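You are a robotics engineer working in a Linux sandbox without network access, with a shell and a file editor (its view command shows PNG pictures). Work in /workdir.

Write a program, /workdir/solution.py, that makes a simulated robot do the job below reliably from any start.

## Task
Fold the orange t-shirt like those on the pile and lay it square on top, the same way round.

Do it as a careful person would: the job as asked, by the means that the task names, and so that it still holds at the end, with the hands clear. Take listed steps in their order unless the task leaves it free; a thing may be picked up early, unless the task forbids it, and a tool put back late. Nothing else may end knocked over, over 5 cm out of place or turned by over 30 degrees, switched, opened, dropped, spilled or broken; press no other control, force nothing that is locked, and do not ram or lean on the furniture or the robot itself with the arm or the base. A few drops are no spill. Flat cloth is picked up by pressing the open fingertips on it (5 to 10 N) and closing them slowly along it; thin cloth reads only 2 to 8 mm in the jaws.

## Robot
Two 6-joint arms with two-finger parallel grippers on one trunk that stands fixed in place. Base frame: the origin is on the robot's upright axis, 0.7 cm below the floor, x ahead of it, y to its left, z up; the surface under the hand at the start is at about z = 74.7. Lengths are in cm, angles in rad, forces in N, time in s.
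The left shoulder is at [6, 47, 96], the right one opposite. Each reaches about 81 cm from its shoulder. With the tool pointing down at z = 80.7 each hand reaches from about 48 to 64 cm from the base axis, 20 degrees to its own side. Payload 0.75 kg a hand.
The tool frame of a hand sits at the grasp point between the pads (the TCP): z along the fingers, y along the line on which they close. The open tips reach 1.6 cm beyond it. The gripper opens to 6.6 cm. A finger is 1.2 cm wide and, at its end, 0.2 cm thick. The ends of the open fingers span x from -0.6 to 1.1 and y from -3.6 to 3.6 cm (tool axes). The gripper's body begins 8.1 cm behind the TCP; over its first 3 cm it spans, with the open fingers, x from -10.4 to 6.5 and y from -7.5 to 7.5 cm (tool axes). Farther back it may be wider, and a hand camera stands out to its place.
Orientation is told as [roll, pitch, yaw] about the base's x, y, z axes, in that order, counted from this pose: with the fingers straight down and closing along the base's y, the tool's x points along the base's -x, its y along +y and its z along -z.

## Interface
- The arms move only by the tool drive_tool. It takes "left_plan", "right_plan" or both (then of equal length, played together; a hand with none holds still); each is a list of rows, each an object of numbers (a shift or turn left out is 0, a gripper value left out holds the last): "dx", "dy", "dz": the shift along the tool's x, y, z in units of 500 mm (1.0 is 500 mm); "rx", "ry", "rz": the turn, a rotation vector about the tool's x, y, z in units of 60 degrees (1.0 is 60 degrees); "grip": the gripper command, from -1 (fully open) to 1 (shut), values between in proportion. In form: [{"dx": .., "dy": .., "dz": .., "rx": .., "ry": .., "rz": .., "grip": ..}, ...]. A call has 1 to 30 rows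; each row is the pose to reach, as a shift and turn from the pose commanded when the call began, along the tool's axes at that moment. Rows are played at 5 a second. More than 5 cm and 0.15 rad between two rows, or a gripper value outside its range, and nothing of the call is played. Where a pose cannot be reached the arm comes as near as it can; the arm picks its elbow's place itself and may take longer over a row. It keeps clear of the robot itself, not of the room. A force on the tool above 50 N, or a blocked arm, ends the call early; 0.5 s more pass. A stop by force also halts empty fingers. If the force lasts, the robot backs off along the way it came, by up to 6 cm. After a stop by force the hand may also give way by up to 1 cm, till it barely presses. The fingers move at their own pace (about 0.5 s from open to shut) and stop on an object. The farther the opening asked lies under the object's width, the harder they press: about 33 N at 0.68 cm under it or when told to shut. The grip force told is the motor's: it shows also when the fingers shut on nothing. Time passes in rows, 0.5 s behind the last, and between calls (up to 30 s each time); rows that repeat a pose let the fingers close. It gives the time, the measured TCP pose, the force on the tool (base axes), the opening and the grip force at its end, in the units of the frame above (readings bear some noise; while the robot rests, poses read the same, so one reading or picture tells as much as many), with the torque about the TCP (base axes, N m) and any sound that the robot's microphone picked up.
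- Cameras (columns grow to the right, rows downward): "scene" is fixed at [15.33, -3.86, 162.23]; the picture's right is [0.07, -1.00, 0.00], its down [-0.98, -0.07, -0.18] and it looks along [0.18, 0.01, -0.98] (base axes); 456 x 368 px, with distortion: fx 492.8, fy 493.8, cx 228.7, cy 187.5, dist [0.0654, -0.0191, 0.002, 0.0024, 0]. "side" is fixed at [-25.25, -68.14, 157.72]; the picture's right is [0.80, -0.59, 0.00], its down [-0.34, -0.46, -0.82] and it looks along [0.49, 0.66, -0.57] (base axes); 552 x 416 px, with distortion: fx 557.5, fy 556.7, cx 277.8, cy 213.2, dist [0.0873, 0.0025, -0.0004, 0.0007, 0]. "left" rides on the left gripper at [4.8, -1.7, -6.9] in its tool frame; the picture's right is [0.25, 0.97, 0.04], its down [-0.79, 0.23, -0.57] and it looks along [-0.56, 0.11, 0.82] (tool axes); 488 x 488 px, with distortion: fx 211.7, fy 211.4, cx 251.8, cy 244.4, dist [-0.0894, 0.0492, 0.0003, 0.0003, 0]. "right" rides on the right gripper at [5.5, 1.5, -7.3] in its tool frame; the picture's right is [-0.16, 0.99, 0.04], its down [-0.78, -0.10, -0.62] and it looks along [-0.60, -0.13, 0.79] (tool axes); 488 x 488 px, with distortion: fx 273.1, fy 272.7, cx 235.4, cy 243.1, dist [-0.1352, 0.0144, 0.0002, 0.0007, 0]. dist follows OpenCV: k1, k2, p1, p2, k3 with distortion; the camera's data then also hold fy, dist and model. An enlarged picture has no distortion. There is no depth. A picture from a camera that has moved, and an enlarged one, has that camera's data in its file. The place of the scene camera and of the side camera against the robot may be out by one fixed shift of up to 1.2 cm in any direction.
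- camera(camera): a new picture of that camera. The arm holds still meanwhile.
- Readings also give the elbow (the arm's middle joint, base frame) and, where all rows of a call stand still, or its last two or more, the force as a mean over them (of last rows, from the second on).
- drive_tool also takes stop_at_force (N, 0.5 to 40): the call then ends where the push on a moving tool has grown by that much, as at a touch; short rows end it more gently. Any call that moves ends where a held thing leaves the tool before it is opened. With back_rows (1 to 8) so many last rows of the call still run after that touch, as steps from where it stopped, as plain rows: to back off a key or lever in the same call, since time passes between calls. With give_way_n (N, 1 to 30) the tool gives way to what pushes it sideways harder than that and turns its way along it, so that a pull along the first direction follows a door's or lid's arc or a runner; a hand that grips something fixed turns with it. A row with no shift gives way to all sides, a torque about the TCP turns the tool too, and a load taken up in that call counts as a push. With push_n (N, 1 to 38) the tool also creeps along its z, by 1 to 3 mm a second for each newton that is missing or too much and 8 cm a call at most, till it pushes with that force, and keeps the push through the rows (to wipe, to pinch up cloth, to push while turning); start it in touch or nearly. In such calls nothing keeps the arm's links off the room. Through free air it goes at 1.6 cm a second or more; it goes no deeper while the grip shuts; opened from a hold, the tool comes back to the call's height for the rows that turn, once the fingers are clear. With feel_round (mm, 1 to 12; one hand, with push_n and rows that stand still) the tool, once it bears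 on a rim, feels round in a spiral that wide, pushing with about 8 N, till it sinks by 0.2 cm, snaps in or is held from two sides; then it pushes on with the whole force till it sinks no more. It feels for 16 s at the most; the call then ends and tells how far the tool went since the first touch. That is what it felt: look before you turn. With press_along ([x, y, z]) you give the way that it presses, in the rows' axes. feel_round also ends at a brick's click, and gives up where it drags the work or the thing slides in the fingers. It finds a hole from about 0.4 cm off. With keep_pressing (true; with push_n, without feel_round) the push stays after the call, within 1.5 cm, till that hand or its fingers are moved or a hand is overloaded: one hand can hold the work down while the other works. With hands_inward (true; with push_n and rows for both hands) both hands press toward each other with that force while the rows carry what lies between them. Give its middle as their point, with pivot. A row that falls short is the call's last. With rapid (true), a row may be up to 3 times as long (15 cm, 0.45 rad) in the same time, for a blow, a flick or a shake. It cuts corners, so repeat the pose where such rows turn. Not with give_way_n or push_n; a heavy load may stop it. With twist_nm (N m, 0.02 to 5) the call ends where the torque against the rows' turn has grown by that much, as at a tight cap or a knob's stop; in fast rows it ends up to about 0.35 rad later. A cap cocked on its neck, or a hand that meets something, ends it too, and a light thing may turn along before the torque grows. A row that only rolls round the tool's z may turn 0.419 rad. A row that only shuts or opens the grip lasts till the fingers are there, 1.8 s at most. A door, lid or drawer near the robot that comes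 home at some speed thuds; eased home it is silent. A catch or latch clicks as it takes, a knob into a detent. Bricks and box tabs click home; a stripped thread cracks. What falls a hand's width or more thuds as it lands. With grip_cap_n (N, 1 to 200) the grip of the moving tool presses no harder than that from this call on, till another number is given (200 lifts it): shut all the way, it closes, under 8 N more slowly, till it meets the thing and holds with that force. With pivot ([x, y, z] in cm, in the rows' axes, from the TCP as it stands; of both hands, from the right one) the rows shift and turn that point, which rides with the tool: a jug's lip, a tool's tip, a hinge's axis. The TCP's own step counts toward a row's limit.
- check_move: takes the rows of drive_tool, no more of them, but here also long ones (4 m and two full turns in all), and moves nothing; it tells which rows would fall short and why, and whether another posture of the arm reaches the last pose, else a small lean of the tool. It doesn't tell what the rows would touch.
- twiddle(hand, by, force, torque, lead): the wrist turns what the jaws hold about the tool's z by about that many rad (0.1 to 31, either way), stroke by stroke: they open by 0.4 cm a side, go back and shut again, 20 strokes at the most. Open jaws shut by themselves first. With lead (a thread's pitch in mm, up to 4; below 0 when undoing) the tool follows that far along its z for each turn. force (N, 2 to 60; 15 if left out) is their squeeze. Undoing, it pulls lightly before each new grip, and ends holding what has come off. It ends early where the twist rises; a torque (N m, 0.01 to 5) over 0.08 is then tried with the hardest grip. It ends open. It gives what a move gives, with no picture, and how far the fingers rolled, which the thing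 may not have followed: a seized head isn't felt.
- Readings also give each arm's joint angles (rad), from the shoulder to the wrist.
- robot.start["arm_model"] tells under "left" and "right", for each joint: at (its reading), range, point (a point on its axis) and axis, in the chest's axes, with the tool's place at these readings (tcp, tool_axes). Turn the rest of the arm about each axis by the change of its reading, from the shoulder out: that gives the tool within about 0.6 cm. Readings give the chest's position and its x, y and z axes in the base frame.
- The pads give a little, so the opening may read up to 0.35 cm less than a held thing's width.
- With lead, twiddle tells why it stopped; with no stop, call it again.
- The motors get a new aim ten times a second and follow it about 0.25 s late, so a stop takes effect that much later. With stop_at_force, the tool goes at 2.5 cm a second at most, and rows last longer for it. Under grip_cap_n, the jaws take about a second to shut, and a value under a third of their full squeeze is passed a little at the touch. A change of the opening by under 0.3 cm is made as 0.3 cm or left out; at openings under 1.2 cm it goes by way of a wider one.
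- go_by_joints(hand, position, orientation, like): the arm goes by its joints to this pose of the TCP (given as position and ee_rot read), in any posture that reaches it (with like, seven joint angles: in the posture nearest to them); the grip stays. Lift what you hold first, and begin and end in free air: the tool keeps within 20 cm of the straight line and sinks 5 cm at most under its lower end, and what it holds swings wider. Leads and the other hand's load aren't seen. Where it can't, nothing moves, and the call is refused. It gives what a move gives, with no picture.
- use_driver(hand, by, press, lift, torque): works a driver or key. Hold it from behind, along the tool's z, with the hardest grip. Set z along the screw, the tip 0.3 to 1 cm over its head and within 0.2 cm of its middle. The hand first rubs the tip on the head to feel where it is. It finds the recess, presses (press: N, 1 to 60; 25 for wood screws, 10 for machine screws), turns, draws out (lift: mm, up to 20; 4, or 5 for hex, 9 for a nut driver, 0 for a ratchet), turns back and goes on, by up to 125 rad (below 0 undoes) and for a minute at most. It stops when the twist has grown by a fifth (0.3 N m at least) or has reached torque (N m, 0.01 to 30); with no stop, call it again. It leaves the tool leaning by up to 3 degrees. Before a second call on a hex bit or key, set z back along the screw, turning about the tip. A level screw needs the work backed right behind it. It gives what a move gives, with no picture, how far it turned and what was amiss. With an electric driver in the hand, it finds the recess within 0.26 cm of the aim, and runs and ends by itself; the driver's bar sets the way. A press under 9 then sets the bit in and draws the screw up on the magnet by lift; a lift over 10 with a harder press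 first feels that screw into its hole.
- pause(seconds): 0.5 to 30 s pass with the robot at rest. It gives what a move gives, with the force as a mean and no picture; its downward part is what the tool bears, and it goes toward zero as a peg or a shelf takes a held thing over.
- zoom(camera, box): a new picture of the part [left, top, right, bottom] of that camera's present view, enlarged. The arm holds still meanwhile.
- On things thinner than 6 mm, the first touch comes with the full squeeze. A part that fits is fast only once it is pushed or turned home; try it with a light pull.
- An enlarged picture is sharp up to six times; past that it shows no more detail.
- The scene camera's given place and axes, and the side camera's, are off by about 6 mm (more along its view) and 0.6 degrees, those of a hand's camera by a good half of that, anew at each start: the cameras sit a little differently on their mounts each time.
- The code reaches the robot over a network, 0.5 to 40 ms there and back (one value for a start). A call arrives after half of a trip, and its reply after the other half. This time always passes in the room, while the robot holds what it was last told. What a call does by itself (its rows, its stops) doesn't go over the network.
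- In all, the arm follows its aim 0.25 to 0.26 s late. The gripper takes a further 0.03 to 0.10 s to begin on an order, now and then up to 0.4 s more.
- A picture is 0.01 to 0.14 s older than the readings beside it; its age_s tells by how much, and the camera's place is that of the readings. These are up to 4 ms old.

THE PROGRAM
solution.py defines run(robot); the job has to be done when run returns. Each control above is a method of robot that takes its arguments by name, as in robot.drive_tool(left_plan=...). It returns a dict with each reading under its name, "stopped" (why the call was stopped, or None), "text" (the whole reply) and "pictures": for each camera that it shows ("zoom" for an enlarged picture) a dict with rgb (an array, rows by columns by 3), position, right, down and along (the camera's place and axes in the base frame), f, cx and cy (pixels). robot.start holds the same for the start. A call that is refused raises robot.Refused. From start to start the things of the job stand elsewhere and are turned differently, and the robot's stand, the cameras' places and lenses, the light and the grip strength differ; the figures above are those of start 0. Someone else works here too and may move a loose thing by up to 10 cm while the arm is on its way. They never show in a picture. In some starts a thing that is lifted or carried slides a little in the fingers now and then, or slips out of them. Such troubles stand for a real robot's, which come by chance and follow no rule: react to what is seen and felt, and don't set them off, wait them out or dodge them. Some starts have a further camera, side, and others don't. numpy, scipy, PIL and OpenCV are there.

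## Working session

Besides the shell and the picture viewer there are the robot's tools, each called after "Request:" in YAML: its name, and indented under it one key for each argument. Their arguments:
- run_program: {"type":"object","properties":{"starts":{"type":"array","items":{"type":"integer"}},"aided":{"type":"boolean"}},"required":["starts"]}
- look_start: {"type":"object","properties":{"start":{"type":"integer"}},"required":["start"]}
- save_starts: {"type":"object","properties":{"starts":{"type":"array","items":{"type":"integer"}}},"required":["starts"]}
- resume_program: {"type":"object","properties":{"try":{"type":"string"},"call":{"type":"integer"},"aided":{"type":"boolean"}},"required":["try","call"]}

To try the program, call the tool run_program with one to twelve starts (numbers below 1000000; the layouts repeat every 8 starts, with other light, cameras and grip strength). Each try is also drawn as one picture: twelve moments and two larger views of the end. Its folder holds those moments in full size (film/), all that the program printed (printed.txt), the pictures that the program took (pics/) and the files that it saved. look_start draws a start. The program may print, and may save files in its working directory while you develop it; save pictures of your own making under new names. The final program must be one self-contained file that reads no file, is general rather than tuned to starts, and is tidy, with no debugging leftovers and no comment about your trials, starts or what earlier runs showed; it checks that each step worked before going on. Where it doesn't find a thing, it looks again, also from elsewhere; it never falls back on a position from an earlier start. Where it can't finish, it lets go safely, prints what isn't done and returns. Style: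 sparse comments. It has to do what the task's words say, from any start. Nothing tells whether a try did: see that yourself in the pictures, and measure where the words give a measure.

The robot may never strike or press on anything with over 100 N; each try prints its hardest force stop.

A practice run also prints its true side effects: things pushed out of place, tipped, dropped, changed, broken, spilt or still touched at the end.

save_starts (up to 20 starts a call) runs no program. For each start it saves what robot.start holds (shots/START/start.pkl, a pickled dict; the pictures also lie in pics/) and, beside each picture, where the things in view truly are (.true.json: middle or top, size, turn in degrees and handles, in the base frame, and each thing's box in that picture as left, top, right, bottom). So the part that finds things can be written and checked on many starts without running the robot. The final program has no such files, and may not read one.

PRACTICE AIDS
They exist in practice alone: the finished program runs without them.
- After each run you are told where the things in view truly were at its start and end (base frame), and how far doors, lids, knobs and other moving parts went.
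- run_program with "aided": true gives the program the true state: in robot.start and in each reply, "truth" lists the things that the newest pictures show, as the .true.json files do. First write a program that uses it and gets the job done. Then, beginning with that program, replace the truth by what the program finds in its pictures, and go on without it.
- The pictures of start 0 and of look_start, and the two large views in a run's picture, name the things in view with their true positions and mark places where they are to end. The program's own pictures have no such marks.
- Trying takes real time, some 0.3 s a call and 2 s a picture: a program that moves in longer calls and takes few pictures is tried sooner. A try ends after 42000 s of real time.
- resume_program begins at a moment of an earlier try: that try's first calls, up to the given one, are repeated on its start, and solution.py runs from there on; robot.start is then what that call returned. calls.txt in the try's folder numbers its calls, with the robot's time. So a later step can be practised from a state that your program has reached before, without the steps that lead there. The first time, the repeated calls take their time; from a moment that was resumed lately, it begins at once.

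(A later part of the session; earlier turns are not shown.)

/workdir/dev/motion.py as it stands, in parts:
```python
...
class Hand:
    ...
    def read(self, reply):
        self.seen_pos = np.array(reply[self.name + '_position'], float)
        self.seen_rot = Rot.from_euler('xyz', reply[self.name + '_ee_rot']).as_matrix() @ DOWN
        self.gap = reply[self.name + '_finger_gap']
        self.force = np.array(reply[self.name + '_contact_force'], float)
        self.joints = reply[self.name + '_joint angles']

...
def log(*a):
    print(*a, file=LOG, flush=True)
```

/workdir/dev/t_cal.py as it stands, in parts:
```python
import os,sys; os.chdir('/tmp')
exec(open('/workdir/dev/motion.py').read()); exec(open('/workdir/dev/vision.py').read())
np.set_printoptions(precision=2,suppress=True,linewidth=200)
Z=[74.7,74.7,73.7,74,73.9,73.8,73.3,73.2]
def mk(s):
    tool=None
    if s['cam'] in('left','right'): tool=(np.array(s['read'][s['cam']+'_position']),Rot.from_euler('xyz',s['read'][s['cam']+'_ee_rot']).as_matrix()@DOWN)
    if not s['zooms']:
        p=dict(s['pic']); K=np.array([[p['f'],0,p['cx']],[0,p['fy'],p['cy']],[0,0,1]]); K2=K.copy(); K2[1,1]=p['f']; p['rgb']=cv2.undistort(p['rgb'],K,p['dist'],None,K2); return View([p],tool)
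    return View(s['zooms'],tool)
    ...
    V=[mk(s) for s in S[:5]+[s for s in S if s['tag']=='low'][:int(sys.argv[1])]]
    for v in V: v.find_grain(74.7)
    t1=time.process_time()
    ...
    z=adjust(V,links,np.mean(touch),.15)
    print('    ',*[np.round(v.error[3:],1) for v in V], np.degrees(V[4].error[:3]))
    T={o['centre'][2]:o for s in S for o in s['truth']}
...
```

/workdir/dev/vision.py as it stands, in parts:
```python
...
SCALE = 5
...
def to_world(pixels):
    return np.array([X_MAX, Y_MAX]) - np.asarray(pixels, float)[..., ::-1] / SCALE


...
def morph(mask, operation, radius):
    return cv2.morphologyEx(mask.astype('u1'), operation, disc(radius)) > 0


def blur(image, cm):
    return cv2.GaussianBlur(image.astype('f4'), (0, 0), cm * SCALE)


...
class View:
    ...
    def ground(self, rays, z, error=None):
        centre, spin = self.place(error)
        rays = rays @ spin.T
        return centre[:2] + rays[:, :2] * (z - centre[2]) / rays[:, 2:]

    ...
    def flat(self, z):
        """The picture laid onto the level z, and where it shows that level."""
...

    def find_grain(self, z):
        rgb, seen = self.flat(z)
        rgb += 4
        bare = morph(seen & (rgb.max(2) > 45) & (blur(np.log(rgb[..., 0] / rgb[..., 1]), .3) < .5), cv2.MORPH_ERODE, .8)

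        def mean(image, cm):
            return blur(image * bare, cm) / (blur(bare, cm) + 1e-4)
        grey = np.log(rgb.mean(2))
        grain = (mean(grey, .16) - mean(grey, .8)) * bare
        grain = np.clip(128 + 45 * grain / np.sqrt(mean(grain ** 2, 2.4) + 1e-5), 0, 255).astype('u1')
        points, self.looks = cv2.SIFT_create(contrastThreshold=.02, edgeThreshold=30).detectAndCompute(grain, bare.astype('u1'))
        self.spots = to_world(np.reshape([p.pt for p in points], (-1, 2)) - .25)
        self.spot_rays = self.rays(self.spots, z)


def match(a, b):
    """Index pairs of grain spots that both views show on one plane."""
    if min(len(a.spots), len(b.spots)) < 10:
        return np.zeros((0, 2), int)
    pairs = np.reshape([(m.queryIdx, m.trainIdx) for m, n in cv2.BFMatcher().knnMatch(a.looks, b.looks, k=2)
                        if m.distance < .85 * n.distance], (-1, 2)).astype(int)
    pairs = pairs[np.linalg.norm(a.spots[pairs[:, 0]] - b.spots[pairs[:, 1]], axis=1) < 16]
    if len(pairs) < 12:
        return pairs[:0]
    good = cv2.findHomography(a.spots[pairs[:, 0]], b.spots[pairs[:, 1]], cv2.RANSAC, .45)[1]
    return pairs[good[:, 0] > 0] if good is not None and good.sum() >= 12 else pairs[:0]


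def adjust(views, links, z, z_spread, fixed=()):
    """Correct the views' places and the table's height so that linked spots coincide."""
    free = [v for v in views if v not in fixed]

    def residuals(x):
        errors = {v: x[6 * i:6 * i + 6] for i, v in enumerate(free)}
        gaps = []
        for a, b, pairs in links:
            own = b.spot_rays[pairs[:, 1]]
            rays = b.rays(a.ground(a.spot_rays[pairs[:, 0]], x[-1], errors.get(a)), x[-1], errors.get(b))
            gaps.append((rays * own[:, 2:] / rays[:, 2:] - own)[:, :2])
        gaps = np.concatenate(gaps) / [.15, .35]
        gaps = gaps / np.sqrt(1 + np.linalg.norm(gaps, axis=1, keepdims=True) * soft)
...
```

```bash
cd /workdir; python - <<'EOF'
s=open('dev/vision.py').read()
a=s.index("    def find_grain(self")
s=s[:a]+'''    def find_grain(self, z):
        rgb, seen = self.flat(z)
        rgb += 4
        bare = morph(seen & (rgb.max(2) > 45) & (blur(np.log(rgb[..., 0] / rgb[..., 1]), .3) < .5), cv2.MORPH_ERODE, .8)

        def mean(image, cm):
            return blur(image * bare, cm) / (blur(bare, cm) + 1e-4)
        grey = np.log(rgb.mean(2))
        grain = (mean(grey, .16) - mean(grey, .8)) * bare
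        self.grain, self.bare = grain / np.sqrt(mean(grain ** 2, 2.4) + 1e-5), bare

    def features(self):
        image = np.clip(128 + 45 * self.grain, 0, 255).astype('u1')
        points, looks = cv2.SIFT_create(contrastThreshold=.02, edgeThreshold=30).detectAndCompute(image, self.bare.astype('u1'))
        return to_world(np.reshape([p.pt for p in points], (-1, 2)) - .25), looks


def match_features(a, b):
    """Rough pairs of table points, found however far the views are off."""
    (spots_a, looks_a), (spots_b, looks_b) = a, b
    if min(len(spots_a), len(spots_b)) < 10:
        return np.zeros((0, 2, 2))
    pairs = np.reshape([(spots_a[m.queryIdx], spots_b[m.trainIdx]) for m, n in cv2.BFMatcher().knnMatch(looks_a, looks_b, k=2)
                        if m.distance < .85 * n.distance], (-1, 2, 2))
    pairs = pairs[np.linalg.norm(pairs[:, 0] - pairs[:, 1], axis=1) < 16]
    if len(pairs) < 12:
        return pairs[:0]
    good = cv2.findHomography(pairs[:, 0], pairs[:, 1], cv2.RANSAC, .45)[1]
    return pairs[good[:, 0] > 0] if good is not None and good.sum() >= 12 else pairs[:0]


def match_patches(a, b, reach):
    """Exact pairs of table points in two views that agree to within reach."""
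    h, w, r = 12, 20, int(reach * SCALE)
    shared = cv2.blur((a.bare & b.bare).astype('f4'), (2 * w + 1, 2 * h + 1))
    pairs = []
    for row in range(h + r, shared.shape[0] - h - r, 16):
        for column in range(w + r, shared.shape[1] - w - r, 24):
            if shared[row, column] < .9:
                continue
            score = cv2.matchTemplate(b.grain[row - h - r:row + h + r + 1, column - w - r:column + w + r + 1],
                                      a.grain[row - h:row + h + 1, column - w:column + w + 1], cv2.TM_CCOEFF_NORMED)
            _, best, _, (u, v) = cv2.minMaxLoc(score)
            if best < .65 or not (0 < u < 2 * r and 0 < v < 2 * r):
                continue
            n = score[v - 1:v + 2, u - 1:u + 2]
            mixed = (n[2, 2] + n[0, 0] - n[0, 2] - n[2, 0]) / 4
            bend = np.array([[n[1, 0] + n[1, 2] - 2 * best, mixed], [mixed, n[0, 1] + n[2, 1] - 2 * best]])
            if np.linalg.det(bend) > 1e-5:
                fine = np.linalg.solve(bend, [(n[1, 0] - n[1, 2]) / 2, (n[0, 1] - n[2, 1]) / 2])
                pairs.append(to_world([[column, row], np.array([column + u - r, row + v - r]) + fine]))
    return np.reshape(pairs, (-1, 2, 2))


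def adjust(free, links, z, z_spread, noise):
    """Correct the free views' places and the table's height so that paired points coincide."""
    links = [(a, b, a.rays(pairs[:, 0], z), b.rays(pairs[:, 1], z)) for a, b, pairs in links if len(pairs) >= 3]
    if not links:
        return z

    def residuals(x):
        errors = {v: x[6 * i:6 * i + 6] for i, v in enumerate(free)}
        gaps = []
        for a, b, rays_a, rays_b in links:
            rays = b.rays(a.ground(rays_a, x[-1], errors.get(a)), x[-1], errors.get(b))
            gaps.append((rays * rays_b[:, 2:] / rays[:, 2:] - rays_b)[:, :2])
        gaps = np.concatenate(gaps) / [noise, 3 * noise]
        gaps /= np.sqrt(1 + soft * np.sum(gaps ** 2, axis=1, keepdims=True) ** power)
        return np.concatenate([gaps.ravel(), *[errors[v] / v.spread for v in free], [(x[-1] - z) / z_spread]])
    x = np.concatenate([*[v.error for v in free], [z]])
    for soft, power in ((1, .5), (.25, .9)):
        x = least_squares(residuals, x, x_scale='jac', max_nfev=20, ftol=1e-4).x
    for i, v in enumerate(free):
        v.error = x[6 * i:6 * i + 6]
    return x[-1]


def register(free, known, z, z_spread, rough=True):
    """Bring views into line with each other and with known ones; gives the table's height and the matched points."""
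    couples = [(a, b) for i, a in enumerate(free) for b in known + free[:i]]
    for view in free:
        view.find_grain(z)
    if rough:
        found = {view: view.features() for view in known + free}
        adjust(free, [(a, b, match_features(found[a], found[b])) for a, b in couples], z, z_spread, .2)
    for reach, noise in ((2.5, .1), (1.2, .05)):
        for view in free:
            view.find_grain(z)
        links = [(a, b, match_patches(a, b, reach)) for a, b in couples]
        z = adjust(free, links, z, z_spread, noise)
    for view in free:
        view.find_grain(z)
    return z, links
'''
open('dev/vision.py','w').write(s)
s=open('dev/t_cal.py').read()
a=s.index("    for v in V: v.find_grain"); b=s.index("    print('    ',*[np.round")
s=s[:a]+'''    z,links=register(V[:5],[],74.7,2)
    touch=[s['read'][s['cam']+'_position'][2]-1.6 for s in S if s['tag']=='touch' and s['cam']!='scene']
    z0=z; t1=time.process_time()
    for v,w in zip(V[5:],V): v.error[:3]=w.error[:3]
    z,links=register(V,[],np.mean(touch),.1,rough=False)
    print(i,'z %.2f true %.2f'%(z0,Z[i%8]),'t %.1f %.1f'%(t1-t,time.process_time()-t1),[len(l[2]) for l in links])
    W=[mk(s) for s in S[-4:]]; out=[]
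    for w,v in zip(W,V):
        w.error=v.error.copy(); w.find_grain(z); p=match_patches(w,v,1.5); out.append(np.median(p[:,0]-p[:,1],0))
    print('     repeat',*out)
'''+s[b:]
open('dev/t_cal.py','w').write(s)
EOF
python dev/t_cal.py 2
```

```text
1 z 73.08 true 74.70 t 4.7 4.3 [27, 18, 4, 0, 12, 67, 55, 40, 52, 23, 0, 0, 0, 0, 0, 0, 0, 0, 0, 0, 0]
     repeat [-0.04 -0.17] [-0.04 -0.07] [-0.08 -0.09] [-0.07 -0.04]
     [ 0.2 -0.5  0.2] [0.2 0.4 0.1] [-0.2 -0.4  0.4] [-0.1  0.4  0.2] [-0.5  0.8 -0.4] [0. 0. 0.] [0. 0. 0.] [-0.01 -0.34 -0.33]
     lime [-3.77  0.84] -36
2 z 74.69 true 73.70 t 4.6 4.1 [14, 12, 5, 0, 13, 37, 32, 34, 77, 110, 0, 0, 0, 0, 0, 0, 0, 0, 0, 0, 0]
     repeat [ 0.02 -0.08] [-0.03 -0.1 ] [-0.07  0.02] [-0.01 -0.08]
     [-0.1  0.3  0.3] [ 0.1 -0.2 -0.4] [-0.2  0.3 -0. ] [ 0.3 -0.3 -0.4] [-0.  -0.4  0.5] [0. 0. 0.] [0. 0. 0.] [-0.29 -0.4  -0.53]
     lime [-3.94  1.03] 41
4 z 74.10 true 73.90 t 5.7 4.7 [41, 28, 14, 15, 18, 109, 41, 31, 103, 129, 3, 3, 1, 0, 0, 0, 0, 0, 0, 0, 0]
     repeat [-0.04 -0.09] [-0.08  0.05] [-0.07 -0.09] [-0.03  0.16]
     [ 0.1 -0.1  0.2] [-0.  -0.1 -0.1] [-0.1  0.  -0.1] [ 0.3  0.1 -0.1] [-0.5  1.2  0.3] [-0.2 -0.1 -0. ] [0. 0. 0.] [-0.31 -0.16 -0.13]
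     lime [-3.33  0.83] 48
5 z 74.55 true 73.80 t 4.9 4.1 [40, 30, 5, 3, 22, 39, 77, 41, 100, 39, 2, 1, 0, 0, 2, 0, 0, 0, 0, 0, 0]
     repeat [-0.05 -0.04] [-0.14 -0.12] [-0.04  0.  ] [-0.08  0.02]
     [ 0.2  0.3 -0. ] [-0.1 -0.2  0.1] [-0.   0.2 -0.3] [-0.2 -0.5 -0.2] [ 0.3  0.5 -0.4] [0. 0. 0.] [0. 0. 0.] [ 0.18 -0.02  0.32]
     lime [-3.7   0.72] -2
8 z 75.87 true 74.70 t 4.9 4.2 [22, 11, 5, 2, 21, 85, 32, 58, 83, 100, 0, 0, 0, 0, 0, 0, 1, 0, 0, 0, 0]
     repeat [-0.03 -0.01] [-0.07 -0.14] [-0.02 -0.04] [-0.06 -0.26]
     [-0.1  0.3  0.2] [-0.  -0.4 -0.2] [0.1 0.5 0. ] [ 0.1 -0.5 -0.5] [-0.1  0.3 -0.4] [0. 0. 0.] [0. 0. 0.] [-0.17 -0.35  0.05]
     lime [-3.77  0.58] 24
10 z 74.16 true 73.70 t 4.6 4.3 [21, 23, 5, 7, 30, 53, 34, 31, 36, 21, 0, 0, 0, 0, 0, 0, 0, 0, 0, 0, 0]
     repeat [-0.02  0.01] [-0.03 -0.05] [-0.22  0.14] [-0.09 -0.1 ]
     [-0.2  0.1 -0.1] [-0.1 -0.1  0.1] [ 0.1  0.2 -0.3] [ 0.  -0.1  0.1] [ 0.6 -0.5 -0.3] [0. 0. 0.] [0. 0. 0.] [ 0.94 -0.57  0.16]
     lime [-3.37  0.71] 41
11 z 74.01 true 74.00 t 5.0 4.2 [40, 7, 16, 5, 19, 91, 45, 78, 80, 119, 0, 0, 0, 0, 0, 0, 0, 0, 0, 0, 0]
     repeat [-0.06 -0.04] [-0.11 -0.16] [-0.03 -0.11] [-0.07 -0.02]
     [ 0.2 -0.3 -0.1] [ 0.   0.1 -0.1] [-0.  -0.1 -0.2] [-0.   0.2  0.2] [-1.1 -0.2  1.1] [0. 0. 0.] [0. 0. 0.] [ 0.19  0.69 -0.09]
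     lime [-3.66  0.83] -83
12 z 74.51 true 73.90 t 4.9 4.3 [29, 15, 3, 0, 10, 78, 24, 26, 56, 55, 0, 0, 0, 0, 0, 0, 0, 0, 0, 0, 0]
     repeat [-0.07 -0.04] [-0.14 -0.03] [-0.02 -0.01] [-0.16  0.  ]
     [0.  0.4 0.1] [ 0.1 -0.1 -0.1] [-0.1  0.   0.1] [-0.1 -0.2 -0.3] [ 0.2 -0.6 -0.5] [0. 0. 0.] [0. 0. 0.] [0.34 0.24 0.01]
     lime [-3.65  1.13] 48
14 z 74.19 true 73.30 t 5.3 4.8 [34, 21, 8, 5, 20, 71, 56, 53, 82, 95, 3, 1, 0, 0, 1, 2, 0, 0, 0, 4, 0]
     repeat [-0.06 -0.14] [-0.02 -0.12] [-0.02 -0.1 ] [-0.02 -0.14]
     [ 0.3  0.1 -0.4] [-0.2 -0.2  0.1] [ 0.2  0.4 -0.5] [-0.  -0.2  0.1] [ 0.6 -0.6  1.2] [-0.2  0.  -0.1] [-0.1 -0.1 -0. ] [ 0.05 -0.01  0.62]
     lime [-3.34  1.21] 18
15 z 72.96 true 73.20 t 5.2 4.5 [28, 38, 4, 12, 9, 97, 53, 28, 35, 7, 2, 0, 0, 0, 1, 0, 0, 0, 0, 0, 0]
     repeat [-0.01  0.  ] [-0.1   0.01] [-0.05 -0.05] [-0.05  0.01]
     [ 0.1 -0.1  0.2] [ 0.1  0.2 -0.3] [-0.4 -0.1  0.4] [ 0.2 -0.1 -0.3] [0.2 0.6 0.3] [0. 0. 0.] [0. 0. 0.] [-0.55  0.23 -0.62]
     lime [-3.66  1.93] 33
```

```bash
cd /workdir && ls -la . dev runs && cat dev/motion.py
```

```text
.:
total 16424
drwxr-xr-x  7 agent agent    4096 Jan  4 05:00 .
drwxr-xr-x 22 root  root     4096 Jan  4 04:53 ..
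drwxr-xr-x  2 agent agent    4096 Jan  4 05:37 dev
-rw-r--r--  1 agent agent 2396127 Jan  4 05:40 m.png
-rw-r--r--  1 agent agent 4806952 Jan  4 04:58 m_left.png
-rw-r--r--  1 agent agent 5093939 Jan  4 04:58 m_right.png
-rw-r--r--  1 agent agent 4474467 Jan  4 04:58 m_side.png
drwxr-xr-x  2 agent agent    4096 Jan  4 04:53 pics
drwxr-xr-x 26 agent agent    4096 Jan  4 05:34 runs
drwxr-xr-x 18 agent agent    4096 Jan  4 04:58 shots
-rw-r--r--  1 agent agent    8366 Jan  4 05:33 solution.py
drwxr-xr-x  3 agent agent    4096 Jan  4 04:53 start0

dev:
total 44
drwxr-xr-x 2 agent agent 4096 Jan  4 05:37 .
drwxr-xr-x 7 agent agent 4096 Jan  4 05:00 ..
-rw-r--r-- 1 agent agent 2287 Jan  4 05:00 base0.py
-rw-r--r-- 1 agent agent 6675 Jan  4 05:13 motion.py
-rw-r--r-- 1 agent agent 3007 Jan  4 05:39 t_cal.py
-rw-r--r-- 1 agent agent 1674 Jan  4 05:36 t_sift.py
-rw-r--r-- 1 agent agent 1605 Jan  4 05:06 util.py
-rw-r--r-- 1 agent agent 8853 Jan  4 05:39 vision.py

runs:
total 104
drwxr-xr-x 26 agent agent 4096 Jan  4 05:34 .
drwxr-xr-x  7 agent agent 4096 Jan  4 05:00 ..
drwxr-xr-x  3 agent agent 4096 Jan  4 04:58 002_start1
drwxr-xr-x  4 agent agent 4096 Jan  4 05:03 003_start0
drwxr-xr-x  4 agent agent 4096 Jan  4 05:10 004_start1
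drwxr-xr-x  4 agent agent 4096 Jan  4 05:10 004_start2
drwxr-xr-x  4 agent agent 4096 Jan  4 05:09 004_start3
drwxr-xr-x  4 agent agent 4096 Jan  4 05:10 004_start5
drwxr-xr-x  4 agent agent 4096 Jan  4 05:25 005_start0
drwxr-xr-x  4 agent agent 4096 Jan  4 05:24 005_start1
drwxr-xr-x  4 agent agent 4096 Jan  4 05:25 005_start2
drwxr-xr-x  4 agent agent 4096 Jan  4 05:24 005_start3
drwxr-xr-x  4 agent agent 4096 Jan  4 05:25 005_start4
drwxr-xr-x  4 agent agent 4096 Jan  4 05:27 005_start5
drwxr-xr-x  4 agent agent 4096 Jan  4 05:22 005_start6
drwxr-xr-x  4 agent agent 4096 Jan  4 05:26 005_start7
drwxr-xr-x  4 agent agent 4096 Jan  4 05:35 006_start1
drwxr-xr-x  4 agent agent 4096 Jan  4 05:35 006_start10
drwxr-xr-x  4 agent agent 4096 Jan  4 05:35 006_start11
drwxr-xr-x  4 agent agent 4096 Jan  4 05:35 006_start12
drwxr-xr-x  4 agent agent 4096 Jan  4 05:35 006_start14
drwxr-xr-x  4 agent agent 4096 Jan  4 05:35 006_start15
drwxr-xr-x  4 agent agent 4096 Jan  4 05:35 006_start2
drwxr-xr-x  4 agent agent 4096 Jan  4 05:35 006_start4
drwxr-xr-x  4 agent agent 4096 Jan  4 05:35 006_start5
drwxr-xr-x  4 agent agent 4096 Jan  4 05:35 006_start8
import time, pickle
import numpy as np
import cv2
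from scipy.spatial.transform import Rotation as Rot

DOWN = np.diag([-1., 1., -1.])
UP = np.array([0., 0., 1.])
OPEN, SHUT = -1., 1.
HAND_LENGTH, ARM_REACH, TIP = 20., 59.3, 1.6


def unit(v):
    v = np.asarray(v, float)
    return v / max(np.linalg.norm(v), 1e-9)


def heading(v):
    return np.arctan2(v[1], v[0])


def wrap(a, period=2 * np.pi):
    return (a + period / 2) % period - period / 2


def turn(vector):
    return Rot.from_rotvec(vector).as_matrix()


def at(xy, z):
    return np.array([xy[0], xy[1], z], float)


class Hand:
    def __init__(self, name, start):
        self.name = name
        self.side = 1 if name == 'left' else -1
        self.shoulder = np.array(start['chest position']) + start['arm_model'][name]['point'][1]
        self.grip = OPEN
        self.read(start)
        self.pos, self.rot = self.seen_pos, self.seen_rot

    def read(self, reply):
        self.seen_pos = np.array(reply[self.name + '_position'], float)
        self.seen_rot = Rot.from_euler('xyz', reply[self.name + '_ee_rot']).as_matrix() @ DOWN
        self.gap = reply[self.name + '_finger_gap']
        self.force = np.array(reply[self.name + '_contact_force'], float)
        self.joints = reply[self.name + '_joint angles']

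    def outward(self, pos):
        return heading(np.asarray(pos)[:2] - self.shoulder[:2])

    def stretch(self, pos, rot):
        return np.linalg.norm(pos - HAND_LENGTH * rot[:, 2] - self.shoulder)

    def leaned(self, pos, rot, lean):
        a = self.outward(pos)
        return turn(lean * np.array([np.sin(a), -np.cos(a), 0])) @ rot

    def reaching(self, pos, rot):
        """rot, leaned away from the shoulder as far as is needed to reach pos."""
        options = [self.leaned(pos, rot, a) for a in np.arange(0, 2, .02)]
        for option in options:
            if self.stretch(pos, option) <= ARM_REACH:
                return option
        return min(options, key=lambda option: self.stretch(pos, option))

    def level(self, pos, yaw, most=.62):
        """Orientation with both fingertips at one height, or None if pos is out of reach."""
        for tilt in np.arange(0, most, .02):
            rot = turn(yaw * UP) @ turn([0, -tilt, 0]) @ DOWN
            if self.stretch(pos, rot) <= ARM_REACH - .5:
                return rot

    def yaw_for(self, pos, closing):
        """Yaw at which the jaws close along the heading `closing`."""
        out = self.outward(pos)
        return out + wrap(closing + np.pi / 2 - out, np.pi)


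class Rig:
    def __init__(self, robot):
        self.robot = robot
        self.left, self.right = Hand('left', robot.start), Hand('right', robot.start)
        self.hands = [self.left, self.right]
        self.last = robot.start

    def note(self, reply):
        self.last = reply
        for hand in self.hands:
            hand.read(reply)

    def play(self, paths, **options):
        count = len(next(iter(paths.values())))
        for first in range(0, count, 30):
            plans = {}
            for hand, path in paths.items():
                rows = []
                for pos, rot, grip in path[first:first + 30]:
                    shift = hand.rot.T @ (pos - hand.pos) / 50
                    spin = Rot.from_matrix(hand.rot.T @ rot).as_rotvec() / (np.pi / 3)
                    rows.append(dict(zip(('dx', 'dy', 'dz', 'rx', 'ry', 'rz', 'grip'), map(float, [*shift, *spin, grip]))))
                plans[hand.name + '_plan'] = rows
            t = time.time()
            self.note(self.robot.drive_tool(**plans, **options))
            for hand, path in paths.items():
                hand.pos, hand.rot, hand.grip = path[first:first + 30][-1]
                if self.last['stopped']:
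                    hand.pos, hand.rot = hand.seen_pos, hand.seen_rot
                log('  %s t%.1f (%.0fs) cmd %s err %s F %s gap %.2f %s' % (hand.name[0], self.last['clock'], time.time() - t, hand.pos.round(1), (hand.seen_pos - hand.pos).round(1), hand.force, hand.gap, options or ''))
            extra = [l for l in self.last['text'].split('\n') if not l.startswith(('left_', 'right_', 'clock', 'chest', 'left joints', 'right joints'))]
            if extra: log('  !', extra)
            if self.last['stopped']:
                return False
        return True

    def move(self, routes, step=4.6, rest=0, **options):
        """routes: for each hand a list of (pos, rot[, grip]); legs of both hands run in step."""
        paths = {hand: [] for hand in routes}
        state = {hand: (hand.pos, hand.rot, hand.grip) for hand in routes}
        for leg in range(len(next(iter(routes.values())))):
            goals = {}
            for hand, route in routes.items():
                pos, rot, *grip = route[leg]
                goals[hand] = (state[hand][0] if pos is None else np.asarray(pos, float),
                               state[hand][1] if rot is None else rot,
                               grip[0] if grip else state[hand][2])
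            count = max(1, *(int(np.ceil(np.linalg.norm(goals[h][0] - state[h][0]) / step)) for h in routes))
            while True:
                legs = {hand: self.between(hand, state[hand], goals[hand], count) for hand in routes}
                if count > 90 or all(self.smooth([state[h], *legs[h]]) for h in routes):
                    break
                count += 1
            for hand in routes:
                paths[hand] += legs[hand]
                state[hand] = legs[hand][-1]
        for hand in routes:
            paths[hand] += [state[hand]] * rest
        return self.play(paths, **options)

    @staticmethod
    def between(hand, a, b, count):
        spin = Rot.from_matrix(b[1] @ a[1].T).as_rotvec()
        poses = []
        for t in np.arange(1, count + 1) / count:
            pos, rot = a[0] + t * (b[0] - a[0]), turn(t * spin) @ a[1]
            if hand.stretch(pos, rot) > ARM_REACH + .3:
                rot = hand.reaching(pos, rot)
            poses.append((pos, rot, a[2] + t * (b[2] - a[2])))
        return poses

    @staticmethod
    def smooth(poses):
        return all(Rot.from_matrix(a[1].T @ b[1]).magnitude() < .147 for a, b in zip(poses, poses[1:]))

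    def jump(self, hand, pos, rot):
        angles = Rot.from_matrix(rot @ DOWN.T).as_euler('xyz')
        self.note(self.robot.go_by_joints(hand=hand.name, position=[float(v) for v in pos], orientation=[float(v) for v in angles]))
        hand.pos, hand.rot = np.array(pos, float), rot
        log('  jump', hand.name, self.last['clock'], hand.seen_pos, hand.joints, self.last['stopped'])


LOG = open('log.txt', 'w')
def log(*a):
    print(*a, file=LOG, flush=True)
```

```bash
cd /workdir && cat dev/vision.py && cat dev/t_cal.py && cat dev/util.py
```

```text
from scipy.optimize import least_squares
from scipy import ndimage

SCALE = 5
X_MAX, X_MIN, Y_MAX, Y_MIN = 88, 12, 64, -72
GRID = np.stack(np.meshgrid(X_MAX - np.arange((X_MAX - X_MIN) * SCALE) / SCALE,
                            Y_MAX - np.arange((Y_MAX - Y_MIN) * SCALE) / SCALE, indexing='ij'), -1).astype('f4')


def to_world(pixels):
    return np.array([X_MAX, Y_MAX]) - np.asarray(pixels, float)[..., ::-1] / SCALE


def to_pixels(xy):
    return ((np.array([X_MAX, Y_MAX]) - np.asarray(xy, float)) * SCALE)[..., ::-1]


def sample(image, xy):
    p = to_pixels(xy)
    return ndimage.map_coordinates(image, [np.atleast_1d(p[..., 1]), np.atleast_1d(p[..., 0])], order=1, mode='nearest')


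def disc(radius):
    size = 2 * int(round(radius * SCALE)) + 1
    return cv2.getStructuringElement(cv2.MORPH_ELLIPSE, (size, size))


def morph(mask, operation, radius):
    return cv2.morphologyEx(mask.astype('u1'), operation, disc(radius)) > 0


def blur(image, cm):
    return cv2.GaussianBlur(image.astype('f4'), (0, 0), cm * SCALE)


def polygon(points):
    image = np.zeros(GRID.shape[:2], 'u1')
    cv2.fillPoly(image, [np.round(to_pixels(points) * 16).astype('i4')], 1, shift=4)
    return image > 0


def blobs(mask, least):
    labels, count = ndimage.label(mask)
    sizes = np.bincount(labels.ravel(), minlength=count + 1)
    return [labels == i for i in np.argsort(-sizes) if i and sizes[i] >= least * SCALE ** 2]


def area(mask):
    return mask.sum() / SCALE ** 2


def outline(mask):
    contour = max(cv2.findContours(mask.astype('u1'), cv2.RETR_EXTERNAL, cv2.CHAIN_APPROX_NONE)[0], key=len)
    return to_world(contour[:, 0])


class View:
    """Enlarged pictures from one camera place, with the correction of that place."""

    def __init__(self, tiles, tool=None):
        self.tiles, self.tool = tiles, tool
        self.origin = np.array(tiles[0]['position'], float)
        self.pivot = self.origin if tool is None else tool[0]
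        self.spread = np.repeat([.012, .9] if tool is None else [.07, .4], 3)
        self.error = np.zeros(6)

    def place(self, error=None):
        error = self.error if error is None else error
        spin = turn(error[:3])
        return self.pivot + spin @ (self.origin - self.pivot) + error[3:], spin

    def ground(self, rays, z, error=None):
        centre, spin = self.place(error)
        rays = rays @ spin.T
        return centre[:2] + rays[:, :2] * (z - centre[2]) / rays[:, 2:]

    def rays(self, xy, z, error=None):
        centre, spin = self.place(error)
        return (np.column_stack([xy, np.full(len(xy), z)]) - centre) @ spin

    def flat(self, z):
        """The picture laid onto the level z, and where it shows that level."""
        rays = self.rays(GRID.reshape(-1, 2), z).astype('f4')
        free = np.ones(len(rays), bool)
        if self.tool is not None:
            pos, rot = self.tool
            fingers = np.cross(rot[:, 1], pos + rot @ [1.5, 0, TIP + .2] - self.origin)
            free = rays @ fingers * (rot[:, 0] @ fingers) > 0
        total, weight = np.zeros((*GRID.shape[:2], 3), 'f4'), np.zeros(GRID.shape[:2], 'f4')
        for tile in self.tiles:
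            depth = np.maximum(rays @ np.float32(tile['along']), 1e-3)
            u = (rays @ np.float32(tile['right']) / depth * tile['f'] + tile['cx']).reshape(weight.shape).astype('f4')
            v = (rays @ np.float32(tile['down']) / depth * tile['f'] + tile['cy']).reshape(weight.shape).astype('f4')
            rows, columns = tile['rgb'].shape[:2]
            inside = np.clip(np.minimum(np.minimum(u, columns - 1 - u), np.minimum(v, rows - 1 - v)) - 1, 0, 30)
            rgb = cv2.remap(cv2.GaussianBlur(tile['rgb'], (0, 0), .6), u, v, cv2.INTER_LINEAR).astype('f4')
            inside *= free.reshape(weight.shape) & (rgb.max(2) > 2)
            shared = (inside > 0) & (weight > 0)
            if shared.sum() > 200:
                rgb *= total[shared].sum(0) / (rgb[shared] * weight[shared, None]).sum(0)
            total += rgb * inside[..., None]
            weight += inside
        return total / np.maximum(weight, 1e-6)[..., None], weight > 0

    def find_grain(self, z):
        rgb, seen = self.flat(z)
        rgb += 4
        bare = morph(seen & (rgb.max(2) > 45) & (blur(np.log(rgb[..., 0] / rgb[..., 1]), .3) < .5), cv2.MORPH_ERODE, .8)

        def mean(image, cm):
            return blur(image * bare, cm) / (blur(bare, cm) + 1e-4)
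        grey = np.log(rgb.mean(2))
        grain = (mean(grey, .16) - mean(grey, .8)) * bare
        self.grain, self.bare = grain / np.sqrt(mean(grain ** 2, 2.4) + 1e-5), bare

    def features(self):
        image = np.clip(128 + 45 * self.grain, 0, 255).astype('u1')
        points, looks = cv2.SIFT_create(contrastThreshold=.02, edgeThreshold=30).detectAndCompute(image, self.bare.astype('u1'))
        return to_world(np.reshape([p.pt for p in points], (-1, 2)) - .25), looks


def match_features(a, b):
    """Rough pairs of table points, found however far the views are off."""
    (spots_a, looks_a), (spots_b, looks_b) = a, b
    if min(len(spots_a), len(spots_b)) < 10:
        return np.zeros((0, 2, 2))
    pairs = np.reshape([(spots_a[m.queryIdx], spots_b[m.trainIdx]) for m, n in cv2.BFMatcher().knnMatch(looks_a, looks_b, k=2)
                        if m.distance < .85 * n.distance], (-1, 2, 2))
    pairs = pairs[np.linalg.norm(pairs[:, 0] - pairs[:, 1], axis=1) < 16]
    if len(pairs) < 12:
        return pairs[:0]
    good = cv2.findHomography(pairs[:, 0], pairs[:, 1], cv2.RANSAC, .45)[1]
    return pairs[good[:, 0] > 0] if good is not None and good.sum() >= 12 else pairs[:0]


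def match_patches(a, b, reach):
    """Exact pairs of table points in two views that agree to within reach."""
    h, w, r = 12, 20, int(reach * SCALE)
    shared = cv2.blur((a.bare & b.bare).astype('f4'), (2 * w + 1, 2 * h + 1))
    pairs = []
    for row in range(h + r, shared.shape[0] - h - r, 16):
        for column in range(w + r, shared.shape[1] - w - r, 24):
            if shared[row, column] < .9:
                continue
            score = cv2.matchTemplate(b.grain[row - h - r:row + h + r + 1, column - w - r:column + w + r + 1],
                                      a.grain[row - h:row + h + 1, column - w:column + w + 1], cv2.TM_CCOEFF_NORMED)
            _, best, _, (u, v) = cv2.minMaxLoc(score)
            if best < .65 or not (0 < u < 2 * r and 0 < v < 2 * r):
                continue
            n = score[v - 1:v + 2, u - 1:u + 2]
            mixed = (n[2, 2] + n[0, 0] - n[0, 2] - n[2, 0]) / 4
            bend = np.array([[n[1, 0] + n[1, 2] - 2 * best, mixed], [mixed, n[0, 1] + n[2, 1] - 2 * best]])
            if np.linalg.det(bend) > 1e-5:
                fine = np.linalg.solve(bend, [(n[1, 0] - n[1, 2]) / 2, (n[0, 1] - n[2, 1]) / 2])
                pairs.append(to_world([[column, row], np.array([column + u - r, row + v - r]) + fine]))
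    return np.reshape(pairs, (-1, 2, 2))


def adjust(free, links, z, z_spread, noise):
    """Correct the free views' places and the table's height so that paired points coincide."""
    links = [(a, b, a.rays(pairs[:, 0], z), b.rays(pairs[:, 1], z)) for a, b, pairs in links if len(pairs) >= 3]
    if not links:
        return z

    def residuals(x):
        errors = {v: x[6 * i:6 * i + 6] for i, v in enumerate(free)}
        gaps = []
        for a, b, rays_a, rays_b in links:
            rays = b.rays(a.ground(rays_a, x[-1], errors.get(a)), x[-1], errors.get(b))
            gaps.append((rays * rays_b[:, 2:] / rays[:, 2:] - rays_b)[:, :2])
        gaps = np.concatenate(gaps) / [noise, 3 * noise]
        gaps /= np.sqrt(1 + soft * np.sum(gaps ** 2, axis=1, keepdims=True) ** power)
        return np.concatenate([gaps.ravel(), *[errors[v] / v.spread for v in free], [(x[-1] - z) / z_spread]])
    x = np.concatenate([*[v.error for v in free], [z]])
    for soft, power in ((1, .5), (.25, .9)):
        x = least_squares(residuals, x, x_scale='jac', max_nfev=20, ftol=1e-4).x
    for i, v in enumerate(free):
        v.error = x[6 * i:6 * i + 6]
    return x[-1]


def register(free, known, z, z_spread, rough=True):
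    """Bring views into line with each other and with known ones; gives the table's height and the matched points."""
    couples = [(a, b) for i, a in enumerate(free) for b in known + free[:i]]
    for view in free:
        view.find_grain(z)
    if rough:
        found = {view: view.features() for view in known + free}
        adjust(free, [(a, b, match_features(found[a], found[b])) for a, b in couples], z, z_spread, .2)
    for reach, noise in ((2.5, .1), (1.2, .05)):
        for view in free:
            view.find_grain(z)
        links = [(a, b, match_patches(a, b, reach)) for a, b in couples]
        z = adjust(free, links, z, z_spread, noise)
    for view in free:
        view.find_grain(z)
    return z, links
import os,sys; os.chdir('/tmp')
exec(open('/workdir/dev/motion.py').read()); exec(open('/workdir/dev/vision.py').read())
np.set_printoptions(precision=2,suppress=True,linewidth=200)
Z=[74.7,74.7,73.7,74,73.9,73.8,73.3,73.2]
def mk(s):
    tool=None
    if s['cam'] in('left','right'): tool=(np.array(s['read'][s['cam']+'_position']),Rot.from_euler('xyz',s['read'][s['cam']+'_ee_rot']).as_matrix()@DOWN)
    if not s['zooms']:
        p=dict(s['pic']); K=np.array([[p['f'],0,p['cx']],[0,p['fy'],p['cy']],[0,0,1]]); K2=K.copy(); K2[1,1]=p['f']; p['rgb']=cv2.undistort(p['rgb'],K,p['dist'],None,K2); return View([p],tool)
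    return View(s['zooms'],tool)
ims=[]
for i in [1,2,4,5,8,10,11,12,14,15]:
    S=pickle.load(open(f'/workdir/runs/006_start{i}/shots.pkl','rb')); t=time.process_time()
    V=[mk(s) for s in S[:5]+[s for s in S if s['tag']=='low'][:int(sys.argv[1])]]
    z,links=register(V[:5],[],74.7,2)
    touch=[s['read'][s['cam']+'_position'][2]-1.6 for s in S if s['tag']=='touch' and s['cam']!='scene']
    z0=z; t1=time.process_time()
    for v,w in zip(V[5:],V): v.error[:3]=w.error[:3]
    z,links=register(V,[],np.mean(touch),.1,rough=False)
    print(i,'z %.2f true %.2f'%(z0,Z[i%8]),'t %.1f %.1f'%(t1-t,time.process_time()-t1),[len(l[2]) for l in links])
    W=[mk(s) for s in S[-4:]]; out=[]
    for w,v in zip(W,V):
        w.error=v.error.copy(); w.find_grain(z); p=match_patches(w,v,1.5); out.append(np.median(p[:,0]-p[:,1],0))
    print('     repeat',*out)
    print('    ',*[np.round(v.error[3:],1) for v in V], np.degrees(V[4].error[:3]))
    T={o['centre'][2]:o for s in S for o in s['truth']}
    top=max([o for o in T.values() if 'folded' in o['name']],key=lambda o:o['top_z']); tee=[o for o in T.values() if 'own_corners' in o][0]
    rgb,_=V[3].flat(top['top_z']-.1); r2,s2=V[1].flat(top['top_z']-.1); rgb=np.where((rgb.max(2)==0)[...,None],r2,rgb).clip(0,255).astype('u1')
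    f=rgb.astype('f4')+4; g=blobs(morph(np.log(f[...,0]/f[...,1])<-.05,cv2.MORPH_CLOSE,.6)&polygon(np.array(top['corners'])[:,:2]),20)[0]; lime=to_world(np.array(ndimage.center_of_mass(ndimage.binary_fill_holes(g)))[::-1])
    C=np.array(top['corners']); k=np.argmin(C[:,2]); ax=unit(C[k,:2]-C[(k+1)%4,:2]); print('     lime',(lime-top['centre'][:2])@np.array([ax,[-ax[1],ax[0]]]).T, round(np.degrees(heading(ax))))
    for c in top['corners']: cv2.circle(rgb,tuple(to_pixels(c[:2]).round().astype(int).tolist()),2,(0,0,255),-1)
    u,v=to_pixels(top['centre'][:2]).astype(int); a=cv2.getRectSubPix(rgb,(180,180),(float(u),float(v)))
    rgb,_=V[4].flat(z+.1); rgb=rgb.clip(0,255).astype('u1')
    for c in tee['corners']+tee['own_corners']:
        if c[2]<z+.9: cv2.circle(rgb,tuple(to_pixels(c[:2]).round().astype(int).tolist()),1,(0,0,255),-1)
    u,v=to_pixels(tee['centre'][:2]).astype(int); b=cv2.getRectSubPix(rgb,(180,180),(float(u),float(v)))
    ims.append(cv2.resize(np.vstack([a,b]),None,fx=2,fy=2))
cv2.imwrite('/workdir/m.png',np.vstack([np.hstack(ims[:5]),np.hstack(ims[5:])])[...,::-1])
import pickle, json, numpy as np, cv2
def load(path):
    c = json.load(open(path + '.json')); c = {k: (np.array(v) if isinstance(v, list) else v) for k, v in c.items()}
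    c['rgb'] = cv2.imread(path + '.png')[..., ::-1].copy(); return c
def proj(c, P):
    d = np.asarray(P, float) - c['position']
    z = d @ c['along']; x = d @ c['right'] / z; y = d @ c['down'] / z
    r2 = x * x + y * y
    if c.get('dist') is not None:
        k1, k2, p1, p2, k3 = c['dist']; k = 1 + k1 * r2 + k2 * r2 ** 2 + k3 * r2 ** 3
        x, y = x * k + 2 * p1 * x * y + p2 * (r2 + 2 * x * x), y * k + p1 * (r2 + 2 * y * y) + 2 * p2 * x * y
    u = c['f'] * x + c['cx']; v = c.get('fy', c['f']) * y + c['cy']
    bad = (z < 1) | (r2 > 3.2)
    return np.where(bad, -1e4, u), np.where(bad, -1e4, v)
def ortho(c, z, x0=10, x1=85, y0=-75, y1=65, s=4):
    X, Y = np.meshgrid(x1 - np.arange(int((x1 - x0) * s)) / s, y1 - np.arange(int((y1 - y0) * s)) / s, indexing='ij')
    u, v = proj(c, np.stack([X, Y, X * 0 + z], -1))
    return cv2.remap(c['rgb'], u.astype('f4'), v.astype('f4'), cv2.INTER_LINEAR)
def grid(im, x0=10, x1=85, y0=-75, y1=65, s=4):
    im = im.copy()
    for x in range(-100, 100, 10):
        cv2.line(im, (0, int((x1 - x) * s)), (im.shape[1], int((x1 - x) * s)), (0, 0, 255) if x % 50 == 0 else (90, 90, 255), 1); cv2.putText(im, str(x), (0, int((x1 - x) * s)), 0, .35, (255, 255, 255))
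        cv2.line(im, (int((y1 - x) * s), 0), (int((y1 - x) * s), im.shape[0]), (0, 0, 255) if x % 50 == 0 else (90, 90, 255), 1); cv2.putText(im, str(x), (int((y1 - x) * s), 10), 0, .35, (255, 255, 255))
    return im
```

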